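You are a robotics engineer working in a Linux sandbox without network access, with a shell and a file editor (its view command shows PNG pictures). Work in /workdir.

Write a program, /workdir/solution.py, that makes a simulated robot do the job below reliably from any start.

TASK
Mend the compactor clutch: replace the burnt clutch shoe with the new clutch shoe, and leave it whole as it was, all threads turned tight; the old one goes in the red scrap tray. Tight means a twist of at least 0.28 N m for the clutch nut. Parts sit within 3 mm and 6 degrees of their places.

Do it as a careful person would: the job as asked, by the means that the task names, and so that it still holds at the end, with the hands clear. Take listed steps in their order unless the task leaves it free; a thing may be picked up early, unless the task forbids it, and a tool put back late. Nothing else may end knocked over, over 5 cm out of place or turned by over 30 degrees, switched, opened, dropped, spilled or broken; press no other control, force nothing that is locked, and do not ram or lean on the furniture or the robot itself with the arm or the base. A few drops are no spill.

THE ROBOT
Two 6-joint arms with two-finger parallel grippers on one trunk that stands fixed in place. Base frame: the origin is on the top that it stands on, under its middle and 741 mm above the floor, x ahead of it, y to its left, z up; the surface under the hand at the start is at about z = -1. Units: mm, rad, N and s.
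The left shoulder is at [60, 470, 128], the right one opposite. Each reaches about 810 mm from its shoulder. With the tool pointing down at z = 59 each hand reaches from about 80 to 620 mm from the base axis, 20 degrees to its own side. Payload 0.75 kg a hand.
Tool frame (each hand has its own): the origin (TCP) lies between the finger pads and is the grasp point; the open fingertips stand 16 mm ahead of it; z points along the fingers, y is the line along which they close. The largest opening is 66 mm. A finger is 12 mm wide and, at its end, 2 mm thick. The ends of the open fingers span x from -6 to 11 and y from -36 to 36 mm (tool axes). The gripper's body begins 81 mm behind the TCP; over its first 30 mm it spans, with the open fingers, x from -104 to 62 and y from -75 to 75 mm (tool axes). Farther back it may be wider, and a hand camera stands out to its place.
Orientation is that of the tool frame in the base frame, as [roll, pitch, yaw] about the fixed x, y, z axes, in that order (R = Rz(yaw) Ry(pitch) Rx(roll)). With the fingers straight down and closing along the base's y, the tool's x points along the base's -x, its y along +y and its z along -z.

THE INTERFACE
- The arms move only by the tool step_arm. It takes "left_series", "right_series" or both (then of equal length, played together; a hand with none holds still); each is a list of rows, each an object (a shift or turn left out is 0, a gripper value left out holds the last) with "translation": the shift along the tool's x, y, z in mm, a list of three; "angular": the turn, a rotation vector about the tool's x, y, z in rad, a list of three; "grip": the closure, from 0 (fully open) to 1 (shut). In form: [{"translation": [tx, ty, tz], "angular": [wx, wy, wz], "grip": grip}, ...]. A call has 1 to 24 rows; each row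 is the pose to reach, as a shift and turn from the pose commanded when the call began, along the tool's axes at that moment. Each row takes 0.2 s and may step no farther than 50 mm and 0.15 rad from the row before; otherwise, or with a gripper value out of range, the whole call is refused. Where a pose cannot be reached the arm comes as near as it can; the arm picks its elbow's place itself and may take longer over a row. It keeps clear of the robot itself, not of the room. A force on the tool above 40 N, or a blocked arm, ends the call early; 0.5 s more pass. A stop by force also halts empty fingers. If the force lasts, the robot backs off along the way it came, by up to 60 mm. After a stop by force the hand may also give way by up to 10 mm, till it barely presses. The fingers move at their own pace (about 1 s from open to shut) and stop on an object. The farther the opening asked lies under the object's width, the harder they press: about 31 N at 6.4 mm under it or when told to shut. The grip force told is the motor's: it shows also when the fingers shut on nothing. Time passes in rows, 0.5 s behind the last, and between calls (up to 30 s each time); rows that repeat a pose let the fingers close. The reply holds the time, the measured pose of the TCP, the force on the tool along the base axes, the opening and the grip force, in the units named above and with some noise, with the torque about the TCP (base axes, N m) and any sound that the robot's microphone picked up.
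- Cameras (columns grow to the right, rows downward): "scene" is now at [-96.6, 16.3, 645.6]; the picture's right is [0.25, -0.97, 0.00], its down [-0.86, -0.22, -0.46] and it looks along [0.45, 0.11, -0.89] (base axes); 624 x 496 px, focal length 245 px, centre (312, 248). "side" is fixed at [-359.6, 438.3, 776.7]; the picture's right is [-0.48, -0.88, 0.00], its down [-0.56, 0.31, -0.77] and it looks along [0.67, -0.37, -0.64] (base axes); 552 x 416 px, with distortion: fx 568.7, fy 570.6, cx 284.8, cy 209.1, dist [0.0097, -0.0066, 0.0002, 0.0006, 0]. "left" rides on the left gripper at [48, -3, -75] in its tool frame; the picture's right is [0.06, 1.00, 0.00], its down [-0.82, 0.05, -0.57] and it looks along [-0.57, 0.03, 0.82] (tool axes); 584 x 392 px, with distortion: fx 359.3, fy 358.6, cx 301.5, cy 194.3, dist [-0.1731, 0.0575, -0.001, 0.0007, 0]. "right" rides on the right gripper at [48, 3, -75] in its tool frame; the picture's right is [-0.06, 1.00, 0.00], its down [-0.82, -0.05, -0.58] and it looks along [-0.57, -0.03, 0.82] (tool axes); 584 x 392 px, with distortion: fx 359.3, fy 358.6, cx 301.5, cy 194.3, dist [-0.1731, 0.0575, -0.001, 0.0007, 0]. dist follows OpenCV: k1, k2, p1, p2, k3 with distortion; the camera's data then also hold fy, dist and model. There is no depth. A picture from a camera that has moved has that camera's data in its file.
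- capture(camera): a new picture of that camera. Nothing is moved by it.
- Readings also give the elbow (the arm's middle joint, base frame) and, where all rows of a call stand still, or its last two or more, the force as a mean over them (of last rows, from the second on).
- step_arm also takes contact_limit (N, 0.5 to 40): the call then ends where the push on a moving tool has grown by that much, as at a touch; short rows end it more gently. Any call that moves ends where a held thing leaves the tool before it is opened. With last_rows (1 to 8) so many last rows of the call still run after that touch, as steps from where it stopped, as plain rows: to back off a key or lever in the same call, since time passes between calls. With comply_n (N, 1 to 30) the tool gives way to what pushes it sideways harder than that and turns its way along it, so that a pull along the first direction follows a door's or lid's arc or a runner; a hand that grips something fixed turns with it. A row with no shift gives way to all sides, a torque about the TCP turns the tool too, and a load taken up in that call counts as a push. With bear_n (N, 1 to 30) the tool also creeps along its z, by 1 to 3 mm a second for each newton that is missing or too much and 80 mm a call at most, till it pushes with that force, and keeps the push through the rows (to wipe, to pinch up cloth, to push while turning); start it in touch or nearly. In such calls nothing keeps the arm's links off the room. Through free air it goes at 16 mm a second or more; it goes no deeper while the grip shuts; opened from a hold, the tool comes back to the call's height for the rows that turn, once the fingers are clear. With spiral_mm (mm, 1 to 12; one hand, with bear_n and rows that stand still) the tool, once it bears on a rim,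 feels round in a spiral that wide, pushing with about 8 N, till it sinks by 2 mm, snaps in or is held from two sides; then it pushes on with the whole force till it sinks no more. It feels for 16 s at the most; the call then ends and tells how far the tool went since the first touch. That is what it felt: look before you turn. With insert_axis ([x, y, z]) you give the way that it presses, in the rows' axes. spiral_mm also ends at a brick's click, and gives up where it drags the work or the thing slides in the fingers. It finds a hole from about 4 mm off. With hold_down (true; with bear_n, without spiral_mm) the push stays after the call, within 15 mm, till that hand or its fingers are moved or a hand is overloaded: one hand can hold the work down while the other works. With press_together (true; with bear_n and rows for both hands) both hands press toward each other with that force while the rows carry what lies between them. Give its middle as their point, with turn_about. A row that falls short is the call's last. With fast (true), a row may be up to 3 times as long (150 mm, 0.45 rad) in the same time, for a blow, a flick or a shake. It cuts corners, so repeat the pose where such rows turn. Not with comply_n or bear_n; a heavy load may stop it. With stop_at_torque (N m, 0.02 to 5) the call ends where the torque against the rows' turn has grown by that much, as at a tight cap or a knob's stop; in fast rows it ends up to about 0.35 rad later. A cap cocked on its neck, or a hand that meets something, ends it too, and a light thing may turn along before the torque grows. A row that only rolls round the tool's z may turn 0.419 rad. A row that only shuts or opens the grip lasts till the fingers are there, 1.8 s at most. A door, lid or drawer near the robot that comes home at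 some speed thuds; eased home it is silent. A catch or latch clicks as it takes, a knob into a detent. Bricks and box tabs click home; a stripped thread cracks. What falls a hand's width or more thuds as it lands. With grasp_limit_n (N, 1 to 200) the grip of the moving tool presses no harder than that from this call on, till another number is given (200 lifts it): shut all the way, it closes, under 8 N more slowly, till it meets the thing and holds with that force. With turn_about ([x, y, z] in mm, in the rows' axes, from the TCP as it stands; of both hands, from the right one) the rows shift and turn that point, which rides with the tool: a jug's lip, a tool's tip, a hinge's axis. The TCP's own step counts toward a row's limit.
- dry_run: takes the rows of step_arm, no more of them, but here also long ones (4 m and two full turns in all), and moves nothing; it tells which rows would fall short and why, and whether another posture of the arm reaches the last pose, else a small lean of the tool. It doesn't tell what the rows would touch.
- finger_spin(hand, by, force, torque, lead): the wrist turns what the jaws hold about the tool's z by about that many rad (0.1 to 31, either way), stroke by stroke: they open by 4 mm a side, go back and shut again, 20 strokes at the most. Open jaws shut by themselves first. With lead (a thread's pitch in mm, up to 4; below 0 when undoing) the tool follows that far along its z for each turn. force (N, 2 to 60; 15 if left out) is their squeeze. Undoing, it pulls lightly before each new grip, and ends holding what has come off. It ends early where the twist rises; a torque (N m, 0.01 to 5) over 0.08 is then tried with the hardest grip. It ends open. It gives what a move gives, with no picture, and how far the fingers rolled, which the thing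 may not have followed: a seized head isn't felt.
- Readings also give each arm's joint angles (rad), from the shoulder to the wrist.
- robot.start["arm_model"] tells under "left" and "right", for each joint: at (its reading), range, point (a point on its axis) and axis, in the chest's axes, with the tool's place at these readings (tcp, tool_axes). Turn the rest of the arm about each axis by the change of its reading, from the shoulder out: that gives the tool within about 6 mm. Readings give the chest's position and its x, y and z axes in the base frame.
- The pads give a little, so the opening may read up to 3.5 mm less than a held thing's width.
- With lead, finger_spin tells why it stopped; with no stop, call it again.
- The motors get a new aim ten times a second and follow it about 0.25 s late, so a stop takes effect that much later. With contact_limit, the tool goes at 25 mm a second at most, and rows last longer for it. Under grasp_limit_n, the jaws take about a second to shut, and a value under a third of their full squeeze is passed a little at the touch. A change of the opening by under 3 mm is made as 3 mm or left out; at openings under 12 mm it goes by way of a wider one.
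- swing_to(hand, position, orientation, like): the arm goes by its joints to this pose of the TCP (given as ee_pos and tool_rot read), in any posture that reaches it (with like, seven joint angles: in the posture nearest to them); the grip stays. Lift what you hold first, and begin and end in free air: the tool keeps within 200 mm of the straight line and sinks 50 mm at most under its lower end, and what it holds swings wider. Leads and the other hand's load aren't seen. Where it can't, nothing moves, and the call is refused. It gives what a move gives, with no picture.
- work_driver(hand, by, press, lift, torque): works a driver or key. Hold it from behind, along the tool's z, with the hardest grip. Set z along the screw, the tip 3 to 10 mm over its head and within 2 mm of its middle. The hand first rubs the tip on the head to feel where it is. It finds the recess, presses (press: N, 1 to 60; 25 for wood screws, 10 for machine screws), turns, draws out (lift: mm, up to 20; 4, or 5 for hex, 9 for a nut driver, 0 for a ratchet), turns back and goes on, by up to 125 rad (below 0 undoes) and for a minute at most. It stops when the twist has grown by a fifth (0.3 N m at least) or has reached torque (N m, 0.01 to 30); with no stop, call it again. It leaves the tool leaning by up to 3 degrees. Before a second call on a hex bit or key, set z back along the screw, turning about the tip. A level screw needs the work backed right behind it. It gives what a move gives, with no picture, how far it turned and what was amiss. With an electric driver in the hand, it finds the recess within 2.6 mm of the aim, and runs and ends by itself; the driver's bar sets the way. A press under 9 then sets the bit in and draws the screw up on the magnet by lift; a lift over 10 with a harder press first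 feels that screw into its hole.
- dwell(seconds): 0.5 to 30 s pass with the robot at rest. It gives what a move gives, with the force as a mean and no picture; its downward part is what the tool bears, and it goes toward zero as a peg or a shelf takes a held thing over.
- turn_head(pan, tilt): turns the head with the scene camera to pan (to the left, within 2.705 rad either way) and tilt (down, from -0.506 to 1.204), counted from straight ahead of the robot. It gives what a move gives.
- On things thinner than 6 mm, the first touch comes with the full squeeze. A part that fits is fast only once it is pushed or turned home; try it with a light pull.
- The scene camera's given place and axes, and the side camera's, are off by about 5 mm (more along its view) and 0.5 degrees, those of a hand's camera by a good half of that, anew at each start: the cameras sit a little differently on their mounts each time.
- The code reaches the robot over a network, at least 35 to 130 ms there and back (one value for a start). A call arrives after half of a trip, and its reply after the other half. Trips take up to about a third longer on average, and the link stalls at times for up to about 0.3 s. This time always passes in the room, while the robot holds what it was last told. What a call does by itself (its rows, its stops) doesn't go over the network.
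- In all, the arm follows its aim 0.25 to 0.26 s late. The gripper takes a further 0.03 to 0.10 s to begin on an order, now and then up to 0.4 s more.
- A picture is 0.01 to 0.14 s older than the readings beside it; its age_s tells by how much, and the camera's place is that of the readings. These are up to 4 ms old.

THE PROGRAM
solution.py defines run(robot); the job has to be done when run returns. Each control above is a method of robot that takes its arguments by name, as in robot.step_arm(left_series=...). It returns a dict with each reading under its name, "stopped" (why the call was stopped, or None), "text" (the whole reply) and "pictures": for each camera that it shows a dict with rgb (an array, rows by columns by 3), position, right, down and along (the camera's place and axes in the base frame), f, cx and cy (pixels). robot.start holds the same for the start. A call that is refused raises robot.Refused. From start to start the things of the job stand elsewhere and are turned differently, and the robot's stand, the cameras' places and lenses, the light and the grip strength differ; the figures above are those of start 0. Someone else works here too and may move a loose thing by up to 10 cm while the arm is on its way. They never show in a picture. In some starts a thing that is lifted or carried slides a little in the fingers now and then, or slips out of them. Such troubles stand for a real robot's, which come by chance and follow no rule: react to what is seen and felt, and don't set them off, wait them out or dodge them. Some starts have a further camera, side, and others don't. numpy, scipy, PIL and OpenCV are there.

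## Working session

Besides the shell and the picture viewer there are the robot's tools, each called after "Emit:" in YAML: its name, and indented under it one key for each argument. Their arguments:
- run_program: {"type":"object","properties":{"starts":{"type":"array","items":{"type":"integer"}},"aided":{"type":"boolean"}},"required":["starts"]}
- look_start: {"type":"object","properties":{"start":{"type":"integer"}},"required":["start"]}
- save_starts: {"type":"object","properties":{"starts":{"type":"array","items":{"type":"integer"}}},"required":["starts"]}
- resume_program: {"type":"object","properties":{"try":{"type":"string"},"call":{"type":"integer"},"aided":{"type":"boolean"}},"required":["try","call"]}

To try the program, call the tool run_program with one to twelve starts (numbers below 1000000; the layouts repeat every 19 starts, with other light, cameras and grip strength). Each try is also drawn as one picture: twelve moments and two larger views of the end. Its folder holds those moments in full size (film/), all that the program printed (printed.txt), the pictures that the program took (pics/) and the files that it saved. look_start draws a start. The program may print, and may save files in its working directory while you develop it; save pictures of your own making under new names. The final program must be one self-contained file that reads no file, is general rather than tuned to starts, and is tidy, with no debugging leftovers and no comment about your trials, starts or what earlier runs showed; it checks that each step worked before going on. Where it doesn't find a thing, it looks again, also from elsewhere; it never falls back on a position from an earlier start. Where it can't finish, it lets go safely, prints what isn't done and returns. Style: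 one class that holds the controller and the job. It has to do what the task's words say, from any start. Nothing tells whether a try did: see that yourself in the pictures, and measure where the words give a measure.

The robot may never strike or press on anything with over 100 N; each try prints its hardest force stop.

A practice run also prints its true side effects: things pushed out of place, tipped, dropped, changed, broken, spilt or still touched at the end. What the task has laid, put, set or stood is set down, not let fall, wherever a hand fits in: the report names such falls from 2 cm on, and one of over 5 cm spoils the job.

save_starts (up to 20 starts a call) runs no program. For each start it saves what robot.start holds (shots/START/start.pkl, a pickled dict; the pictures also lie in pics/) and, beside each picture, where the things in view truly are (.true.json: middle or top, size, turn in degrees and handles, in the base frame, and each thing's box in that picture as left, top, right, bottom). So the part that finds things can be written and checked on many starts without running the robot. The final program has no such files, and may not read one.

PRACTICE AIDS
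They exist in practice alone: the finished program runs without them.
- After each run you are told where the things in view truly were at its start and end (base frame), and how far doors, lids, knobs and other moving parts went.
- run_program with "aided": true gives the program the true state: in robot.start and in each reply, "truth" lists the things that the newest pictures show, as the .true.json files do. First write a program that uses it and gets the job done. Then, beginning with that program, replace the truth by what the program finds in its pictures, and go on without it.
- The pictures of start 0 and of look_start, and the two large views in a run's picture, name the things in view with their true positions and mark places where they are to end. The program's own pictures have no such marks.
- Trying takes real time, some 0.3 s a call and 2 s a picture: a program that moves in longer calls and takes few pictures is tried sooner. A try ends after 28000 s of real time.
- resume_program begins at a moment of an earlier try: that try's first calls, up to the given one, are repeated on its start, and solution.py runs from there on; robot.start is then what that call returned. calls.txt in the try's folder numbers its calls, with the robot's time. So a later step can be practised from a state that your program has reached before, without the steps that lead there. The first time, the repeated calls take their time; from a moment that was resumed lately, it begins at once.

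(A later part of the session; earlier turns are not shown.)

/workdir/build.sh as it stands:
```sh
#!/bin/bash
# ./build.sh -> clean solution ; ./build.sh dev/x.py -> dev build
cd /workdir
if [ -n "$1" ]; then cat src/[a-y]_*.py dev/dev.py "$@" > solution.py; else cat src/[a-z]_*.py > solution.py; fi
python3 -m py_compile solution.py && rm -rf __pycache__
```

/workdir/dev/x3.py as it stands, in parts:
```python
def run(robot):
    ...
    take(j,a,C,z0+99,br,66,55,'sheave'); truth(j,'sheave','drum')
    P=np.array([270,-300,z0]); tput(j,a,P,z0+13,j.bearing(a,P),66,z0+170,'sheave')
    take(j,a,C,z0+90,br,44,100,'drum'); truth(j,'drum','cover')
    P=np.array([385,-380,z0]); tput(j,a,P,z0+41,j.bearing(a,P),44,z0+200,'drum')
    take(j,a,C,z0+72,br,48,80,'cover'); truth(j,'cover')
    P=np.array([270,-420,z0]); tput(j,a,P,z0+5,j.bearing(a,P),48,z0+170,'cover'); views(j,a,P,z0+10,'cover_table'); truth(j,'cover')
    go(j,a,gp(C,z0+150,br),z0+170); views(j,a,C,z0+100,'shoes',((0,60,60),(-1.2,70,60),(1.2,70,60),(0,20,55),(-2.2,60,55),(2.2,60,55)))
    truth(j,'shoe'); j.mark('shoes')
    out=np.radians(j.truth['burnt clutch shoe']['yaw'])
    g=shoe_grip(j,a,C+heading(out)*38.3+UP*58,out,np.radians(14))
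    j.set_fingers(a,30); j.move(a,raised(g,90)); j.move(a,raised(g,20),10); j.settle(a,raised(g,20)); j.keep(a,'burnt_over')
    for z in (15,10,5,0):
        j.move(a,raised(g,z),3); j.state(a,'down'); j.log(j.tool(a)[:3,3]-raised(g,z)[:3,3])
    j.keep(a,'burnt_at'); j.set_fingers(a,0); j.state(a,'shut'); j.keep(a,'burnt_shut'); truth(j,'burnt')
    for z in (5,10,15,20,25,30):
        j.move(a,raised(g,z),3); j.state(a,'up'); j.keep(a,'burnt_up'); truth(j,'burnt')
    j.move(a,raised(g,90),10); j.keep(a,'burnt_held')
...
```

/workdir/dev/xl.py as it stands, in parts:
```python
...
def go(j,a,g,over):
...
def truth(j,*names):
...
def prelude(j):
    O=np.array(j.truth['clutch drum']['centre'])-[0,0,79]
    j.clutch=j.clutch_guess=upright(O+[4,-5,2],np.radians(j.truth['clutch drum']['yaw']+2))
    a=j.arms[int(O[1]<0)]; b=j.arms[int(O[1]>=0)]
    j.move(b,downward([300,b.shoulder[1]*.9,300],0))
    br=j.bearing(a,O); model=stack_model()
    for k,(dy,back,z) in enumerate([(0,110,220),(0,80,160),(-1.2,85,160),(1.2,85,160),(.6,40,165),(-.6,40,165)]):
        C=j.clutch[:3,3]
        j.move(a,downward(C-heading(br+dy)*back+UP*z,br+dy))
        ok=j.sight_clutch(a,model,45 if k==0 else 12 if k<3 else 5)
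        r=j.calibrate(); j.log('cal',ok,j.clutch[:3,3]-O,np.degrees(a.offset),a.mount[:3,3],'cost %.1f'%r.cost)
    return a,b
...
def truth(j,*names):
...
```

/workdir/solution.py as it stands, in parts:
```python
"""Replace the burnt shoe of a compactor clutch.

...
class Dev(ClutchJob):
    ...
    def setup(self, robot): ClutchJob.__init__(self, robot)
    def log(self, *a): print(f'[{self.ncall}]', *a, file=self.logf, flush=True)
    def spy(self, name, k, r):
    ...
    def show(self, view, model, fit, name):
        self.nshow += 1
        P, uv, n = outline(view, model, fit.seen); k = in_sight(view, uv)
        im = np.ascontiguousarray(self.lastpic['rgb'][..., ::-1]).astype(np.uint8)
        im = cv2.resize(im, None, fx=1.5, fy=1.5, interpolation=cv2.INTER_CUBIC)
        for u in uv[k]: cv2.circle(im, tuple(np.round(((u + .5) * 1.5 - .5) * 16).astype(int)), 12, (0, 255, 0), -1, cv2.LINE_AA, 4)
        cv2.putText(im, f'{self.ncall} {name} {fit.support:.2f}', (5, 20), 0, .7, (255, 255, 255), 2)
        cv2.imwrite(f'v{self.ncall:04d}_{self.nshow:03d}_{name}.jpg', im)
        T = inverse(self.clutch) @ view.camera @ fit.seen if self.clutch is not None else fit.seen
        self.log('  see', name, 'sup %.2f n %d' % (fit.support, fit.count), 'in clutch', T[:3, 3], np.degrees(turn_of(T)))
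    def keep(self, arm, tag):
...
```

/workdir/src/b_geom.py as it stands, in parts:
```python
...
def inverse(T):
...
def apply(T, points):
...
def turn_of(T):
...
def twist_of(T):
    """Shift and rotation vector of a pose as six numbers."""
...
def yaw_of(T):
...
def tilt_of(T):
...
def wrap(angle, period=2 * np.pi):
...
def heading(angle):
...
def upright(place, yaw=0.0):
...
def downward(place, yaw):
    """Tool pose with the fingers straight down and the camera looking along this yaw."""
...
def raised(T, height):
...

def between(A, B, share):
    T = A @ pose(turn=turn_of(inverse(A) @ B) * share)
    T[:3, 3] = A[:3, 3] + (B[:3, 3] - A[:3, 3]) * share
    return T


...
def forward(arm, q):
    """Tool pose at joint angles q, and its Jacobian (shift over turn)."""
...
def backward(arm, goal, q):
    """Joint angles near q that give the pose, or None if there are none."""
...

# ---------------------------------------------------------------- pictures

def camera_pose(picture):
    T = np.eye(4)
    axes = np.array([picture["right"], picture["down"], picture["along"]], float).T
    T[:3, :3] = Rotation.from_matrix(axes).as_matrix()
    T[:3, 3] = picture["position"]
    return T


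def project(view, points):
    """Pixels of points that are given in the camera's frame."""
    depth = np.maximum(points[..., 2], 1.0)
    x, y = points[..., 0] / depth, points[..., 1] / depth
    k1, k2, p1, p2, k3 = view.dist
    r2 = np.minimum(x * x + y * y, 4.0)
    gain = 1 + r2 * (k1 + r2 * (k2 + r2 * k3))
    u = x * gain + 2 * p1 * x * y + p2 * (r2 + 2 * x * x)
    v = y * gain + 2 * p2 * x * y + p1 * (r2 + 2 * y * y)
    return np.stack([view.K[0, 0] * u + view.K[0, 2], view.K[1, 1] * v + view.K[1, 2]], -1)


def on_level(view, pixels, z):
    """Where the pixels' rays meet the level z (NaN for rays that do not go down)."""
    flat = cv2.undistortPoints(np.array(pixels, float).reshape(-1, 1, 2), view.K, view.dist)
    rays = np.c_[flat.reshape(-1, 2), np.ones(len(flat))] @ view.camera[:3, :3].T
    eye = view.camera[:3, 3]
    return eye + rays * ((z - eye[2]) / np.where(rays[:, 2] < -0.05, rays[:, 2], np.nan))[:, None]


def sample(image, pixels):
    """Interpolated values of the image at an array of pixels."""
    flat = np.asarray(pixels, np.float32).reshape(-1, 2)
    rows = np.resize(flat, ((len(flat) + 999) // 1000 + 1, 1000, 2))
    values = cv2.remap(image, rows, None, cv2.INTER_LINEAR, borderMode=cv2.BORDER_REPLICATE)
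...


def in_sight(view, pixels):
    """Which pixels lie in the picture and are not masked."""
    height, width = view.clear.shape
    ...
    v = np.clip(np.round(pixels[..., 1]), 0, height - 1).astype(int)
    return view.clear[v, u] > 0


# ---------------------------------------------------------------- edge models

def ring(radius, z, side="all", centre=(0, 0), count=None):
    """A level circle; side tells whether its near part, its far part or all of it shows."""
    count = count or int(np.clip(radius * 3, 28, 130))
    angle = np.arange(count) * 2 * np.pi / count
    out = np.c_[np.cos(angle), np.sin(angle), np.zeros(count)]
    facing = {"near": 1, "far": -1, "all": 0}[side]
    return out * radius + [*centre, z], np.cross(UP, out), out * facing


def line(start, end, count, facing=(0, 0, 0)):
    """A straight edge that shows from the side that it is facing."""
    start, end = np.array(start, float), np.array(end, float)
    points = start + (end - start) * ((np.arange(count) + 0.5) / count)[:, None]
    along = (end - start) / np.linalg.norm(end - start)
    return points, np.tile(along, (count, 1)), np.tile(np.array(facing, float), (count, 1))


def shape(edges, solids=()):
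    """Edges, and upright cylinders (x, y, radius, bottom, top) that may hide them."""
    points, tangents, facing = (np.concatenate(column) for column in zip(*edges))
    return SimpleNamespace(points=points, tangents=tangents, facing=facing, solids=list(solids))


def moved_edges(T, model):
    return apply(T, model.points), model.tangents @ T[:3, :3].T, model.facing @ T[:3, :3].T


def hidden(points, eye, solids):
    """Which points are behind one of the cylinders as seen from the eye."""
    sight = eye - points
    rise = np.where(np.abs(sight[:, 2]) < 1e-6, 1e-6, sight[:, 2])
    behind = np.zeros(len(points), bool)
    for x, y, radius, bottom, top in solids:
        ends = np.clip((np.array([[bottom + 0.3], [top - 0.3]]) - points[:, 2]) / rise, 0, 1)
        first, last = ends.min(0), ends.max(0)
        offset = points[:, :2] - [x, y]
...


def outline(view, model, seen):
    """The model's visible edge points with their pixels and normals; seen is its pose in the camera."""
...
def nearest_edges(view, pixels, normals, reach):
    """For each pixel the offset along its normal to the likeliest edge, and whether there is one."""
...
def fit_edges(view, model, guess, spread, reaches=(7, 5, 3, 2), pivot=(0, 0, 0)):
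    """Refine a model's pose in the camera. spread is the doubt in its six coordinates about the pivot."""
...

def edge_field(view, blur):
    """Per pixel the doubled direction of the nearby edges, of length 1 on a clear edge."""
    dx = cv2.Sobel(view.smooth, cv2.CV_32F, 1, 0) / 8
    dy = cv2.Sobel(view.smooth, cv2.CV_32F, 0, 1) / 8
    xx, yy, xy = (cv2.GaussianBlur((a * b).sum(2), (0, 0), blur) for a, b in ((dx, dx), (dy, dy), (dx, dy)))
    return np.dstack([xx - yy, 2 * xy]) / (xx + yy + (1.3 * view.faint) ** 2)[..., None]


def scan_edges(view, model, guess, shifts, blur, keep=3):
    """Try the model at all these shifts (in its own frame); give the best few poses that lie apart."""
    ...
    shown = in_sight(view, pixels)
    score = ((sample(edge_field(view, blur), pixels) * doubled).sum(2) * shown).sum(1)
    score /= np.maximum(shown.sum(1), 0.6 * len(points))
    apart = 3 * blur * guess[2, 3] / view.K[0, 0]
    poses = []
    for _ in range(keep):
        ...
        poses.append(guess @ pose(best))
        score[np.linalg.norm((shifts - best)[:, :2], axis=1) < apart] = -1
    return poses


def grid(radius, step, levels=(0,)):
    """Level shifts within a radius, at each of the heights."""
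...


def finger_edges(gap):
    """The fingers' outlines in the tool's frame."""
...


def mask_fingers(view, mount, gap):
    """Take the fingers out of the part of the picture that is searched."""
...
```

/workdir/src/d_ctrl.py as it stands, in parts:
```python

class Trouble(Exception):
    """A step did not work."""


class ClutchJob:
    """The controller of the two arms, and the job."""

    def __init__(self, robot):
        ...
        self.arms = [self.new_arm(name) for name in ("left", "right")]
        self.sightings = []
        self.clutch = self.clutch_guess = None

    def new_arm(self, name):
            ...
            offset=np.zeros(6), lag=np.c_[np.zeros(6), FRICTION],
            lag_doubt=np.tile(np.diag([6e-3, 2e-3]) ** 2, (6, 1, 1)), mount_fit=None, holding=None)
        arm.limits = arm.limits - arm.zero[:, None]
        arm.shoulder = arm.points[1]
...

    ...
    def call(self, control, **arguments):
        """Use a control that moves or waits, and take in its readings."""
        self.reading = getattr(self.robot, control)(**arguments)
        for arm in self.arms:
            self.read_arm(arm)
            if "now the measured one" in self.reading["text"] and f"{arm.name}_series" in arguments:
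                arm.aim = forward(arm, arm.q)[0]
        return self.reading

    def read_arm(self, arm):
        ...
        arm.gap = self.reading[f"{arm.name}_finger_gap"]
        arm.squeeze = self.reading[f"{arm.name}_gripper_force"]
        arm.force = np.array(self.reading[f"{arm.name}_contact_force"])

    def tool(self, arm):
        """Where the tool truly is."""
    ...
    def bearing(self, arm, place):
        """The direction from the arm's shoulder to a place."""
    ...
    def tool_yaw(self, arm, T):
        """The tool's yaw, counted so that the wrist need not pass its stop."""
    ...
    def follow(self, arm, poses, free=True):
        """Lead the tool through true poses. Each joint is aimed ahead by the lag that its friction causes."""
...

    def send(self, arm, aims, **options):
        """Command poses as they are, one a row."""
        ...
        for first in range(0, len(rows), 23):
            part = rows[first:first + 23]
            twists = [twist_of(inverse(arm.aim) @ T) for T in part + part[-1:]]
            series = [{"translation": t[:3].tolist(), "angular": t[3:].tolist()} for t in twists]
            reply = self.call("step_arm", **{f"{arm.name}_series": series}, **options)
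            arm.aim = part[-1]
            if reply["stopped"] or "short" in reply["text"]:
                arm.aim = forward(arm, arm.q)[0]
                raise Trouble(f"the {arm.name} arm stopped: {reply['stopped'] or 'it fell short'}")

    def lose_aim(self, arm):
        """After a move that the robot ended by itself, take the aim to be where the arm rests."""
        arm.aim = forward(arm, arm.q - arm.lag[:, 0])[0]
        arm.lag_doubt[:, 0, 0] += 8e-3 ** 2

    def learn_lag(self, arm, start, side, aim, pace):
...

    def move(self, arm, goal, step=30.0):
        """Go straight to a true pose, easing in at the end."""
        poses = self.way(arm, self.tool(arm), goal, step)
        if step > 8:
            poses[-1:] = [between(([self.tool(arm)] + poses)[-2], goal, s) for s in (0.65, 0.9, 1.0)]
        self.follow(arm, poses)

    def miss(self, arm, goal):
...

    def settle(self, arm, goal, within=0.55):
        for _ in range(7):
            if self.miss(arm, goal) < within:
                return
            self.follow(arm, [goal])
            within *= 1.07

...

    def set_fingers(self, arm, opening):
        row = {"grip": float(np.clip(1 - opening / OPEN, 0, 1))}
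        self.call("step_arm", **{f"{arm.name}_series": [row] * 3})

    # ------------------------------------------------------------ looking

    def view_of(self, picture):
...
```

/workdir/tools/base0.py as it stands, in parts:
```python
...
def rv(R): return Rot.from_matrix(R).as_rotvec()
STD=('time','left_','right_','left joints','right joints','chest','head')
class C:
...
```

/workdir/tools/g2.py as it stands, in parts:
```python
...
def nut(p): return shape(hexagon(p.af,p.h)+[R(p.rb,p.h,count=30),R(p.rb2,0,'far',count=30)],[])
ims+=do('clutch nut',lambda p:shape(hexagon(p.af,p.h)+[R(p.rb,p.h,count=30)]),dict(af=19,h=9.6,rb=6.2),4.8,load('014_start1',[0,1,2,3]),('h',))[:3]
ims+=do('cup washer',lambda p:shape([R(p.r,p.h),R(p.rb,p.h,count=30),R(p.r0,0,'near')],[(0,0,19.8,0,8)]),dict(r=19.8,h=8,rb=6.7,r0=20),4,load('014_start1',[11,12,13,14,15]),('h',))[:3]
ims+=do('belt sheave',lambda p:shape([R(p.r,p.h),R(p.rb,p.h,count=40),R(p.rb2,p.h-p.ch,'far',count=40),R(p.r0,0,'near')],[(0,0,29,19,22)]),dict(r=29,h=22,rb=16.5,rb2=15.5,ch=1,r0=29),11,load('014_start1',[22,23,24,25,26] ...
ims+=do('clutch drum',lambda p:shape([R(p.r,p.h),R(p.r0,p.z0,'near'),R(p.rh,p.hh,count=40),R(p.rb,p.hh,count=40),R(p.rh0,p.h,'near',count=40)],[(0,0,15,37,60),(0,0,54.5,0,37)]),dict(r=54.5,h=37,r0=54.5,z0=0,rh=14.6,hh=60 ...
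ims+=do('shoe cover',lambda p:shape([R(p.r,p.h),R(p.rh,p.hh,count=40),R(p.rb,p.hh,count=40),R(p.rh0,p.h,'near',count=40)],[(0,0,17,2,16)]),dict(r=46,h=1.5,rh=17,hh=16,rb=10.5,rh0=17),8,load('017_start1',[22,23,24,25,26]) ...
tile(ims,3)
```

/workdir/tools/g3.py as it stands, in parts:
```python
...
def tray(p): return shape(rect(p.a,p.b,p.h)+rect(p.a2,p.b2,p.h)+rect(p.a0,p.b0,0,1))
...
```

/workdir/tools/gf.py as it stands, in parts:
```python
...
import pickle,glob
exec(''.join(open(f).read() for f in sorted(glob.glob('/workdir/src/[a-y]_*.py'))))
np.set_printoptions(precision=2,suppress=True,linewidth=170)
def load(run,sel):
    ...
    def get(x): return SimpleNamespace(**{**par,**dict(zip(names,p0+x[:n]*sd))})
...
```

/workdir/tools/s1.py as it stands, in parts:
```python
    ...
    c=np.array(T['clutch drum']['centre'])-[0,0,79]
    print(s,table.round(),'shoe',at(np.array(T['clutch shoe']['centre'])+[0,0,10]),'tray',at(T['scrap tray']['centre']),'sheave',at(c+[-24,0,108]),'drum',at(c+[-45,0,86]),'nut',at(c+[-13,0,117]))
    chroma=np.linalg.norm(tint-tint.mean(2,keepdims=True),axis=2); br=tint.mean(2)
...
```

View /workdir/view/a.png

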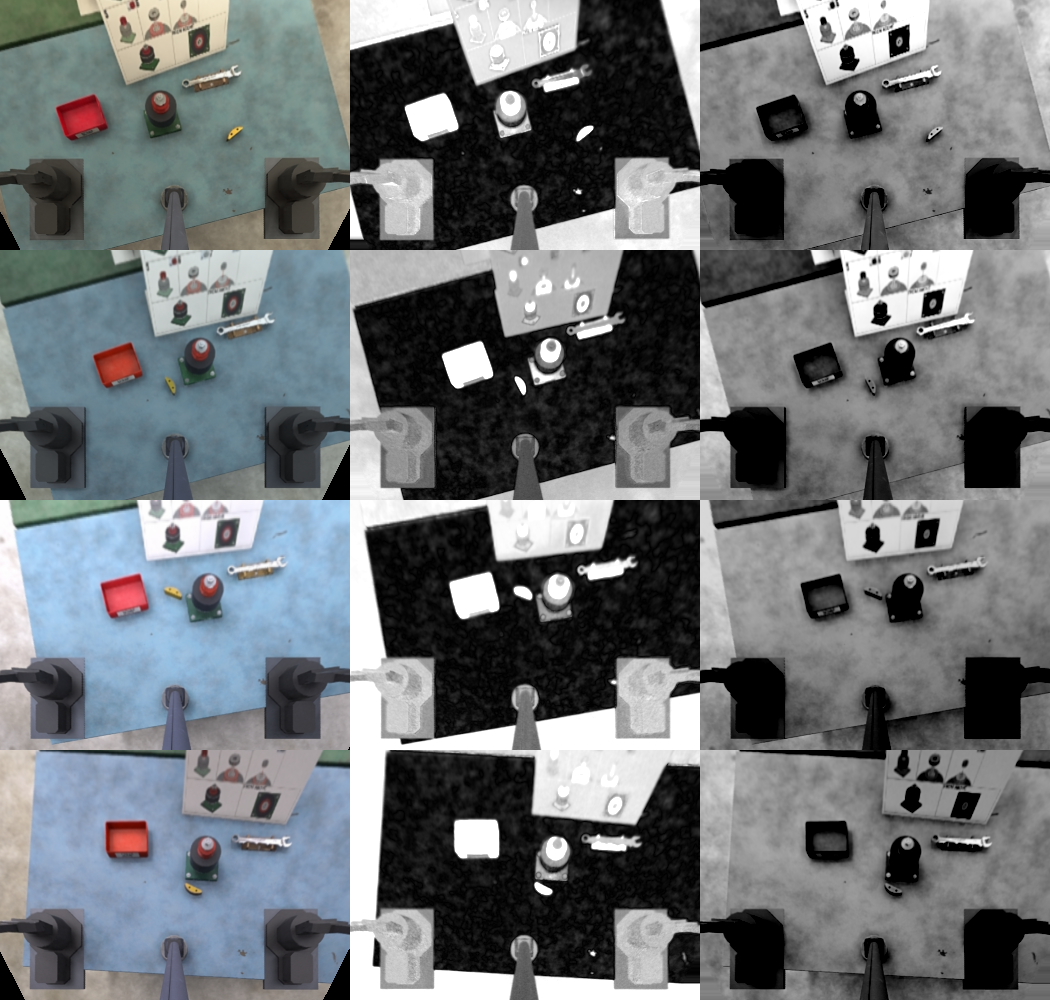

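```bash
cd /workdir && mkdir -p old && cp -r src old/src_v0 && cat > src/a_head.py <<'E'
"""Replace the burnt shoe of a compactor clutch.

The robot takes the stack apart (nut, washer, sheave, drum, cover), parks the parts on the table,
swaps the shoe and builds the stack up again. Where one arm cannot reach both ends of a part's
way, it leaves the part on the table for the other. Every pose comes from fitting the parts' edges
in the hand cameras' pictures; the same fits calibrate the arms, whose readings are off by some
degrees. Units are mm, rad, N and N m.
"""
from types import SimpleNamespace

import cv2
import numpy as np
from scipy.ndimage import maximum_filter
from scipy.optimize import least_squares
from scipy.spatial.transform import Rotation

UP = np.array([0.0, 0.0, 1.0])

# The arms.
TICK = 2 * np.pi / 4096                                       # resolution of the joint readings
FRICTION = np.array([6, 11, 9, 4.5, 5, 9.5]) * 1e-3           # lag of a moving joint behind its aim
GIVE = np.array([0, 2.5, 7.0, 0, 0, 0]) * 1e-6                # a joint's sag for each N mm of load
JOINT_DOUBT = np.radians([2.0, 0.7, 0.9, 2.5, 2.5, 2.5])      # how far a joint's reading may be off
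WRIST = np.array([0.0, 0.0, -200.0])                          # in the tool's frame
ROLL = 2.85                                                   # usable roll of the wrist, either way
OPEN = 66.0
FINGERTIP = 16.0                                              # ahead of the TCP
# A finger's corners, y counted from its pad: the tip's two, then points on its long edges.
FINGER = np.array([[8.26, -0.1, 16], [-1.27, -0.13, 16], [-23.83, 6.27, -45],
                   [8.69, 2.43, 15], [15.65, 17.91, -20]])

# The pictures.
EDGE_NOISE = 1.0                                              # px, generous as neighbours err alike
CELL = 4.0                                                    # of the table's plan
PLAN = np.dstack(np.meshgrid(np.arange(-200, 800, CELL), np.arange(-700, 700, CELL)))

# The job; heights count from the table.
SEAT, TABLE, TRAY = "on the clutch", "on the table", "in the scrap tray"
PLATE_HALF, PLATE_TOP = np.array([65.0, 55.0]), 10.8
TRAY_HALF, TRAY_FLOOR, TRAY_RIM = np.array([80.0, 60.0]), 4.0, 35.0
HUB_TOP, PIN_TOP, SHAFT_TOP = 46.0, 60.5, 128.9
SHOE_MIDDLE = 38.4                                            # from the shaft's axis
PITCH = 1.75
TIGHT = 0.42                                                  # as read: 0.28, the wrist's friction and a margin
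E
python3 - <<'E'
import re
s=open('src/b_geom.py').read()
s=s.replace('''def between(A, B, share):''','''def apart(places, place):
    """Level distance."""
    return np.linalg.norm(np.asarray(places)[..., :2] - place[:2], axis=-1)


def within(T, half, places):
    """Which places lie in the level rectangle with these half sides about the pose."""
    return (np.abs((places[..., :2] - T[:2, 3]) @ T[:2, :2]) < half).all(-1)


def excess(value):
    return np.maximum(value, 0)


def between(A, B, share):''')
a=s.index('def on_level('); b=s.index('def sample(')
s=s[:a]+s[b:]
s=s.replace('''def camera_pose(picture):''','''def view_of(picture):
    """A picture made ready for searching."""
    smooth = cv2.GaussianBlur(np.asarray(picture["rgb"], np.float32), (0, 0), 0.7)
    grain = np.median(np.linalg.norm(smooth[:, 1:] - smooth[:, :-1], axis=2))
    clear = np.zeros(smooth.shape[:2], np.uint8)
    clear[4:-4, 4:-4] = 1
    return SimpleNamespace(
        smooth=smooth, faint=max(2.5, 2.5 * grain), clear=clear, camera=camera_pose(picture),
        focus=np.array([picture["f"], picture.get("fy", picture["f"])]),
        centre=np.array([picture["cx"], picture["cy"]]), dist=picture.get("dist", np.zeros(5)))


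def camera_pose(picture):''')
s=s.replace('''    return np.stack([view.K[0, 0] * u + view.K[0, 2], view.K[1, 1] * v + view.K[1, 2]], -1)''','''    return np.stack([u, v], -1) * view.focus + view.centre''')
s=s.replace('''    apart = 3 * blur * guess[2, 3] / view.K[0, 0]
''','''    near = 3 * blur * guess[2, 3] / view.focus[0]
''').replace('''score[np.linalg.norm((shifts - best)[:, :2], axis=1) < apart] = -1''','''score[apart(shifts, best) < near] = -1''')
s=s.replace('''    return view.clear[v, u] > 0
''','''    return view.clear[v, u] > 0


def colours_at(view, places, z):
    """The picture's colours at level places, and which of them are in sight."""
    points = np.concatenate([places[..., :2], np.full((*places.shape[:-1], 1), z)], -1)
    seen = apply(inverse(view.camera), points)
    pixels = project(view, seen)
    return sample(view.smooth, pixels), in_sight(view, pixels) & (seen[..., 2] > 20)


def kinds_at(view, z):
    """The table's plan at the level z, sorted by colour. Colours count relative to the table's own."""
    colours, shown = colours_at(view, PLAN, z)
    middle = shown & (apart(PLAN, np.array([200, 0])) < 280)
    tint = np.log((colours + 8) / (np.median(colours[middle], axis=0) + 8))
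    red, green, blue = np.moveaxis(tint, -1, 0)
    return SimpleNamespace(
        bare=shown & (tint.std(-1) < 0.055) & (np.abs(green) < 0.5),
        red=shown & (red - green > 0.65), dark=shown & (red < -0.3),
        yellow=shown & (green - blue > 0.35) & (red - green < 0.55) & (green > -0.3))


def share_around(mask, inner, outer):
    """For each cell of the plan, the share of a ring around it that the mask covers."""
    span = np.arange(-(outer // CELL), outer // CELL + 1) * CELL
    radius = np.hypot(*np.meshgrid(span, span))
    kernel = np.float32((radius >= inner) & (radius <= outer))
    return cv2.filter2D(np.float32(mask), -1, kernel / kernel.sum())


def peaks(score, size, least, count):
    """Indices of the few highest local maxima."""
    tops = np.argwhere((score == maximum_filter(score, size)) & (score > least))
    return sorted(map(tuple, tops), key=lambda index: -score[index])[:count]


def room_in(mask):
    """For each cell of the plan, how far it lies inside the mask."""
    return cv2.distanceTransform(np.uint8(mask), cv2.DIST_L2, 5) * CELL
''')
s=s.replace('''def ring(radius, z, side="all", centre=(0, 0), count=None):
    """A level circle; side tells whether its near part, its far part or all of it shows."""
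    count = count or int(np.clip(radius * 3, 28, 130))
    angle = np.arange(count) * 2 * np.pi / count
''','''def ring(radius, z, side="all", centre=(0, 0), half=np.pi):
    """A level circle or arc; side tells whether its near part, its far part or all of it shows."""
    count = int(np.clip(radius * half, 28, 130))
    angle = ((np.arange(count) + 0.5) / count * 2 - 1) * half
''')
s=s.replace('''def hidden(points, eye, solids):''','''def moved_solids(T, solids):
    return [(*apply(T, [x, y, bottom])[:2], radius, *apply(T, [[x, y, bottom], [x, y, top]])[:, 2])
            for x, y, radius, bottom, top in solids]


def hidden(points, eye, solids):''')
s=s.replace('''def edge_field(view, blur):''','''def edge_field(image, faint, blur):''').replace('''cv2.Sobel(view.smooth,''','''cv2.Sobel(image,''').replace('(1.3 * view.faint)','(1.3 * faint)').replace('edge_field(view, blur), pixels','edge_field(view.smooth, view.faint, blur), pixels')
s=s.replace('''def grid(radius, step, levels=(0,)):''','''def face_scores(view, part, places, z):
    """How well the part's top face fits at each of its yaws and places (1 mm apart), standing at the level z."""
    colours, shown = colours_at(view, places, z + part.face)
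    field = edge_field(colours, view.faint, 1.3) * shown[..., None]
    on_face = np.abs(part.model.points[:, 2] - part.face) < 0.1
    half = int(part.radius) + 2
    scores = []
    for yaw in part.yaws:
        points, tangents, _ = (column[on_face] for column in moved_edges(upright((half, half, 0), yaw), part.model))
        tx, ty = tangents[:, :2].T
        kernel = np.zeros((2 * half + 1, 2 * half + 1, 2), np.float32)
        np.add.at(kernel, tuple(np.round(points[:, 1::-1]).astype(int).T), np.c_[ty * ty - tx * tx, -2 * tx * ty])
        scores.append(sum(cv2.filter2D(field[..., k], -1, kernel[..., k]) for k in (0, 1)) / len(points))
    return np.array(scores)


def grid(radius, step, levels=(0,)):''')
s=s.replace('''def finger_edges(gap):''','''# ---------------------------------------------------------------- the hand

def hand_points(gap):
    """Points on the outside of the fingers, the camera and the gripper's body, in the tool's frame."""
    fingers = [(x, side * (gap / 2 + 2.4 + 0.44 * up), FINGERTIP - up)
               for up in range(0, 100, 15) for side in (1, -1) for x in (-1.3 - 0.37 * up, 8.3 + 0.2 * up)]
    camera = [(x, y, -62) for x in (35, 65) for y in (-22, 0, 22)]
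    body = [(x, y, -81) for x in np.linspace(-104, 62, 8) for y in np.linspace(-75, 75, 7)]
    return np.array(fingers + camera + body)


def finger_edges(gap):''')
open('src/b_geom.py','w').write(s)
E
cat > src/c_models.py <<'E'


# ---------------------------------------------------------------- the clutch

def hexagon(across, z, facing=0):
    corners = [heading((k + 0.5) * np.pi / 3) * across / np.sqrt(3) + UP * z for k in range(7)]
    return [line(0.85 * a + 0.15 * b, 0.15 * a + 0.85 * b, 10, (a + b) * [facing, facing, 0])
            for a, b in zip(corners, corners[1:])]


def stand_model():
    """The plate with its bolts, the hub and the shaft."""
    edges = [ring(7.95, 13.4, centre=(x, y)) for x in (52, -52) for y in (42, -42)]
    for s in (1, -1):
        edges.append(line((64.95 * s, -50, PLATE_TOP), (64.95 * s, 50, PLATE_TOP), 30, (-s, 0, 0)))
        edges.append(line((-60, 54.95 * s, PLATE_TOP), (60, 54.95 * s, PLATE_TOP), 30, (0, -s, 0)))
    return shape(edges, [(0, 0, 48.8, 38, HUB_TOP), (0, 0, 12.4, 0, 67.7), (0, 0, 9.3, 0, 112), (0, 0, 6, 0, SHAFT_TOP)])


def stack_model():
    """The whole clutch."""
    edges = [moved_edges(np.eye(4), stand_model()), ring(54.5, 85.9, "far"), ring(54.5, 50, "near"),
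             ring(29, 108), ring(19.83, 117.2, "far")]
    return shape(edges, [(0, 0, 54.5, 50, 86), (0, 0, 29, 87, 90), (0, 0, 29, 105, 108), (0, 0, 20, 108, 117),
                         (0, 0, 11, 117, 130)])


def shoe_model():
    """A shoe about the middle of its underside; x points away from the shaft."""
    half, axis, chord = np.radians(50), (-SHOE_MIDDLE, 0), 27.15 - SHOE_MIDDLE
    corner, end = np.array([chord, 27.15 * np.tan(half), 20]), heading(half) * 49.9 + [*axis, 20]
    edges = [ring(49.9, 20, "all", axis, half), ring(46.6, 20, "all", axis, half), ring(49.9, 0, "near", axis, half),
             line(corner * [1, -1, 1], corner, 40), line(corner * [1, -1, 0], corner * [1, 1, 0], 30, (-1, 0, 0))]
    for s in (1, -1):
        edges += [ring(3.93, 20, centre=(37.05 - SHOE_MIDDLE, 15 * s)), line(corner * [1, s, 1], end * [1, s, 1], 6)]
    return shape(edges, [(-y * y / 180, y, 11.2 - y * y / 165, 0, 20) for y in range(-32, 33, 4)])


def shoe_seat(number):
    return upright((0, 0, 0), number * 2 * np.pi / 3) @ pose((SHOE_MIDDLE, 0, HUB_TOP))


def hub_model():
    """The bare hub with its three shoes."""
    shoe, seats = shoe_model(), [shoe_seat(number) for number in range(3)]
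    return shape([moved_edges(seat, shoe) for seat in seats],
                 sum((moved_solids(seat, shoe.solids) for seat in seats), stand_model().solids))


def new_part(name, model, face, width, tip, opening, **other):
    """A part, with heights from its underside.

    face: the height of its widest top face. width, tip, opening: how wide it is where the fingers
    take it, how high their tips then are and how far they open. pad: where it then lies along the
    tool's x. yaws: the turns at which it looks different. turns: those at which it is the same.
    """
    part = SimpleNamespace(
        name=name, model=model, face=face, width=width, tip=tip, opening=opening, pad=3.0, weight=1.0,
        radius=apart(model.points, np.zeros(2)).max(), height=model.points[:, 2].max(), entry=SHAFT_TOP,
        yaws=[0.0], turns=np.arange(12) * np.pi / 6, is_shoe=False, pose=None, seat=None)
    vars(part).update(other)
    return part


def stack_parts():
    """The parts that lie over the shoes, from the top down."""
    nut = shape(hexagon(19.1, 9.6) + hexagon(19.1, 0, 1) + [ring(6.24, 9.6)], [(0, 0, 9.6, 0, 9.6)])
    washer = shape([ring(19.9, 8), ring(6.5, 8), ring(19.9, 0, "near")], [(0, 0, 19.9, 0, 8)])
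    sheave = shape([ring(29, 22), ring(16.67, 22), ring(29, 0, "near")], [(0, 0, 29, 0, 22)])
    drum = shape([ring(54.3, 37.5), ring(54.5, 0, "near"), ring(15, 60), ring(9.85, 60), ring(15, 37.5, "near")],
                 [(0, 0, 54.3, 0, 37.5), (0, 0, 15, 37, 60)])
    cover = shape([ring(45.8, 2.6), ring(16.5, 16), ring(9.82, 16), ring(16.8, 2.6, "near")],
                  [(0, 0, 45.8, 0, 2.6), (0, 0, 16.5, 2, 16)])
    return [new_part("nut", nut, 9.6, 19.1, 1.3, 33, seat=pose(UP * 117.2), pad=0.0, weight=0.2,
                     yaws=np.radians(np.arange(0, 60, 15)), turns=np.arange(6) * np.pi / 3),
            new_part("washer", washer, 8, 39.8, 1.5, 54, seat=pose(UP * 109.1), weight=0.4),
            new_part("sheave", sheave, 22, 58, 13, OPEN, seat=pose(UP * 86.3), weight=3.0),
            new_part("drum", drum, 37.5, 30, 41, 44, seat=pose(UP * 49), weight=6.0),
            new_part("cover", cover, 2.6, 33.6, 5, 48, seat=pose(UP * 67), weight=2.0)]


def new_shoe(name):
    return new_part(name, shoe_model(), 20, 22.8, 13, 31, is_shoe=True, entry=PIN_TOP, weight=1.5,
                    yaws=np.radians(np.arange(0, 360, 7.5)), turns=[0.0])


def grips_on(part):
    """Tool poses in the part's frame. With a plain one the part can be fitted; the others add reach.

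    A shoe is taken with the hand tilted away from the shaft, as far as the pads' slant allows.
    """
    yaws, tilts = ([0, np.pi], [0.12, 0.0, -0.12]) if part.is_shoe else (part.turns, [0.0])
    return [SimpleNamespace(
        plain=tilt == tilts[0] and lean == 0, cost=4 * abs(tilt - tilts[0]) + 5 * abs(lean),
        pose=pose(UP * max(part.tip, 1 + 5 * abs(lean)), (0, tilt, 0)) @ downward((0, 0, 0), yaw + np.pi / 2)
        @ pose(turn=(0, lean, 0)) @ pose((-part.pad, 0, -FINGERTIP)))
        for yaw in yaws for tilt in tilts for lean in (0, 0.2, -0.2, -0.45)]
E
python3 - <<'E'
s=open('/workdir/src/d_ctrl.py').read()
i=s.index('    # ------------------------------------------------------------ looking')
s=s[:i].rstrip()+'\n'
s=s.replace('''
class Trouble(Exception):''','''

class Trouble(Exception):''',1)
s=s.replace('''        self.sightings = []
        self.clutch = self.clutch_guess = None
''','''        self.arm = None                             # the one that is at work
        self.stack = stack_parts()
        self.nut = self.stack[0]
        self.fresh, self.burnt = new_shoe("new shoe"), new_shoe("burnt shoe")
        self.sound = [new_shoe("sound shoe") for _ in range(2)]
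        self.parts = self.stack + self.sound + [self.fresh, self.burnt]
        self.stand = stand_model()
        self.clutch = self.clutch_guess = self.tray = None
        self.threaded = True                        # whether the nut is on its thread
        self.sightings = []
        self.scene_shift = np.zeros(3)              # from the scene camera's frame to that of the arms
        self.ground = np.zeros(PLAN.shape[:2])      # heights of all that is no part of the job
''')
s=s.replace("mount_fit=None, holding=None)","mount_fit=None,\n            holding=None, held=None, calibrated=False)")
s=s.replace('''        self.reading = getattr(self.robot, control)(**arguments)
''','''        try:
            self.reading = getattr(self.robot, control)(**arguments)
        except self.robot.Refused as refusal:
            raise Trouble(f"{control} was refused: {refusal}")
''')
s=s.replace('''        arm.squeeze = self.reading[f"{arm.name}_gripper_force"]
''','''        arm.twist = self.reading[f"{arm.name}_torque"][2]
''')
s=s.replace('''            reply = self.call("step_arm", **{f"{arm.name}_series": series}, **options)
            arm.aim = part[-1]
            if reply["stopped"] or "short" in reply["text"]:
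                arm.aim = forward(arm, arm.q)[0]
                raise Trouble(f"the {arm.name} arm stopped: {reply['stopped'] or 'it fell short'}")

    def lose_aim(self, arm):
        """After a move that the robot ended by itself, take the aim to be where the arm rests."""
        arm.aim = forward(arm, arm.q - arm.lag[:, 0])[0]
        arm.lag_doubt[:, 0, 0] += 8e-3 ** 2
''','''            self.step(arm, series, batch[-1])

    def step(self, arm, series, aim, **options):
        """Play rows that end at the given aim, and check that they ran and that the load is still held."""
        arm.aim = aim
        reply = self.call("step_arm", **{f"{arm.name}_series": series}, **options)
        stopped = reply["stopped"] or ("it fell short" if "short by" in reply["text"] else None)
        if stopped:
            arm.aim = forward(arm, arm.q)[0]
        part = arm.holding
        if part:
            part.pose = self.tool(arm) @ arm.held
            if arm.gap < part.width / 2:
                self.set_load(arm, None)
                raise Trouble(f"the {part.name} slipped from the fingers")
        if stopped and "torque grew" not in stopped:
            raise Trouble(f"the {arm.name} arm stopped: {stopped}")
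''')
s=s.replace('''            if "now the measured one" in self.reading["text"] and f"{arm.name}_series" in arguments:
                arm.aim = forward(arm, arm.q)[0]
''','')
s=s.replace("def send(self, arm, aims, **options):","def send(self, arm, aims):").replace("part = rows[first:first + 23]","batch = rows[first:first + 23]").replace("for T in part + part[-1:]]","for T in batch + batch[-1:]]")
s=s.replace('''        self.call("step_arm", **{f"{arm.name}_series": series}, **options)
        arm.aim = arm.aim @ pose((0, 0, -rise), (0, 0, angle))
''','''        self.step(arm, series, arm.aim @ pose((0, 0, -rise), (0, 0, angle)), **options)
''')
s=s.replace('''        self.call("step_arm", **{f"{arm.name}_series": [row] * 3})
''','''        self.step(arm, [row] * 3, arm.aim)

    def set_load(self, arm, part):
        """Note what the hand holds, and allow for the sag under its weight."""
        gain = (part.weight if part else 0) - (arm.holding.weight if arm.holding else 0)
        sag = GIVE * forward(arm, arm.q)[1][2] * gain
        arm.lag[:, 0] -= sag
        arm.lag_doubt[:, 0, 0] += (0.3 * sag) ** 2
        arm.holding, arm.held = part, inverse(self.tool(arm)) @ part.pose if part else None
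''')
s=s.replace('''    def move(self, arm, goal, step=30.0):
        """Go straight to a true pose, easing in at the end."""
        poses = self.way(arm, self.tool(arm), goal, step)
        if step > 8:
            poses[-1:] = [between(([self.tool(arm)] + poses)[-2], goal, s) for s in (0.65, 0.9, 1.0)]
        self.follow(arm, poses)
''','''    def glide(self, arm, poses):
        """Follow poses through free air, easing in at the end."""
        before = ([self.tool(arm)] + poses)[-2]
        self.follow(arm, poses[:-1] + [between(before, poses[-1], share) for share in (0.65, 0.9, 1.0)])

    def move(self, arm, goal, step=8.0):
        self.glide(arm, self.way(arm, self.tool(arm), goal, step))
''')
s=s.replace("def settle(self, arm, goal, within=0.55):","def settle(self, arm, goal, enough=0.55):").replace("< within:","< enough:").replace("within *= 1.07","enough *= 1.07")
s+='''
    # ------------------------------------------------------------ keeping clear

    @property
    def table(self):
        return 0.0 if self.clutch is None else self.clutch[2, 3]

    def solids(self, without=None):
        """The camera's mast, the stand and the parts as upright cylinders."""
        solids = [(0, 0, 50, 0, 50), (-15, 0, 40, 0, 600)]
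        if self.clutch is not None:
            solids += moved_solids(self.clutch, self.stand.solids)
        for part in self.parts:
            if part is not without and part.pose is not None:
                solids += moved_solids(part.pose, part.model.solids)
        return np.array(solids, float)

    def surface(self, places, solids, margin=0.0):
        """The level of the topmost known thing at or within a margin of each place."""
        heights = np.zeros(places.shape[:-1])
        if self.clutch is not None:
            heights[within(self.clutch, PLATE_HALF + margin, places)] = PLATE_TOP
        if self.tray is not None:
            heights[within(self.tray, TRAY_HALF + margin, places)] = TRAY_RIM
            heights[within(self.tray, TRAY_HALF - 3 - margin, places)] = TRAY_FLOOR
        offsets = places[..., None, :2] - solids[:, :2]
        covered = (offsets ** 2).sum(-1) < (solids[:, 2] + margin) ** 2
        return np.maximum(heights + self.table, np.where(covered, solids[:, 4], -np.inf).max(-1))

    def headroom(self, points, solids, floor):
        """How far the points are above all things; the bare table counts as being floor high."""
        cells = np.clip(np.round((points[:, :2] - PLAN[0, 0]) / CELL), 0, np.array(PLAN.shape[1::-1]) - 1).astype(int)
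        heights = np.maximum(self.surface(points, solids, 11) - self.table, self.ground[cells[:, 1], cells[:, 0]])
        return (points[:, 2] - self.table - np.where(heights > max(floor, TRAY_FLOOR + 1), heights, floor)).min()

    def strain(self, arm, T):
        """How awkward a tool pose is for the arm; infinite if it is out of reach."""
        wrist = apply(T, WRIST)
        stretch = np.linalg.norm(wrist - arm.shoulder)
        roll = abs(wrap(yaw_of(T) + np.pi - self.bearing(arm, wrist)))
        if stretch > 598 or apart(wrist, arm.shoulder) < 140 or stretch < 200 or roll > ROLL:
            return np.inf
        return excess(stretch - 565) / 10 + excess(260 - stretch) / 30 + 0.3 * roll

    def travel(self, arm, goal):
        """Go to a true pose on the lowest way that is clear of everything."""
        self.use(arm)
        points, solids = hand_points(arm.gap), self.solids(arm.holding)
        if arm.holding:
            points = np.vstack([points, apply(arm.held, arm.holding.model.points * [1, 1, 0]), arm.held[:3, 3]])
        way = [self.tool(arm)] + self.way(arm, self.tool(arm), goal, 22)
        needed = [T[2, 3] + 13 - self.headroom(apply(T, points), solids, 20) for T in way]
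        levels = np.maximum(maximum_filter(needed, 3), [T[2, 3] for T in way])
        levels = np.minimum(np.maximum.accumulate(levels), np.maximum.accumulate(levels[::-1])[::-1])
        over = [raised(T, min(level - T[2, 3], 200)) for T, level in zip(way, levels)]
        if levels[0] > way[0][2, 3] + 3:
            self.move(arm, over[0])
        self.glide(arm, [T for T in over[1:-1] if self.strain(arm, T) < np.inf] + over[-1:])
        if levels[-1] > goal[2, 3] + 1:
            self.move(arm, goal)

    def use(self, arm):
        """Make this arm the one at work; the other one waits aside."""
        if self.arm and self.arm is not arm:
            self.withdraw(self.arm)
        self.arm = arm

    def withdraw(self, arm):
        self.travel(arm, downward((300, 0.95 * arm.shoulder[1], 300), 0))
        self.arm = None
'''
open('/workdir/src/d_ctrl.py','w').write(s)
E
cat > src/e_look.py <<'E'

    # ------------------------------------------------------------ looking

    def capture(self, camera):
        return view_of(self.robot.capture(camera=camera)["pictures"][camera])

    def overview(self):
        view = self.capture("scene")
        view.camera[:3, 3] += self.scene_shift
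        return view

    def look(self, arm):
        """A new picture of the arm's camera, with the camera's true pose."""
        view = self.capture(arm.name)
        q = backward(arm, view.camera @ inverse(arm.read_mount), arm.q)
        view.q = q if q is not None and np.abs(q - arm.q).max() < 0.02 else arm.q
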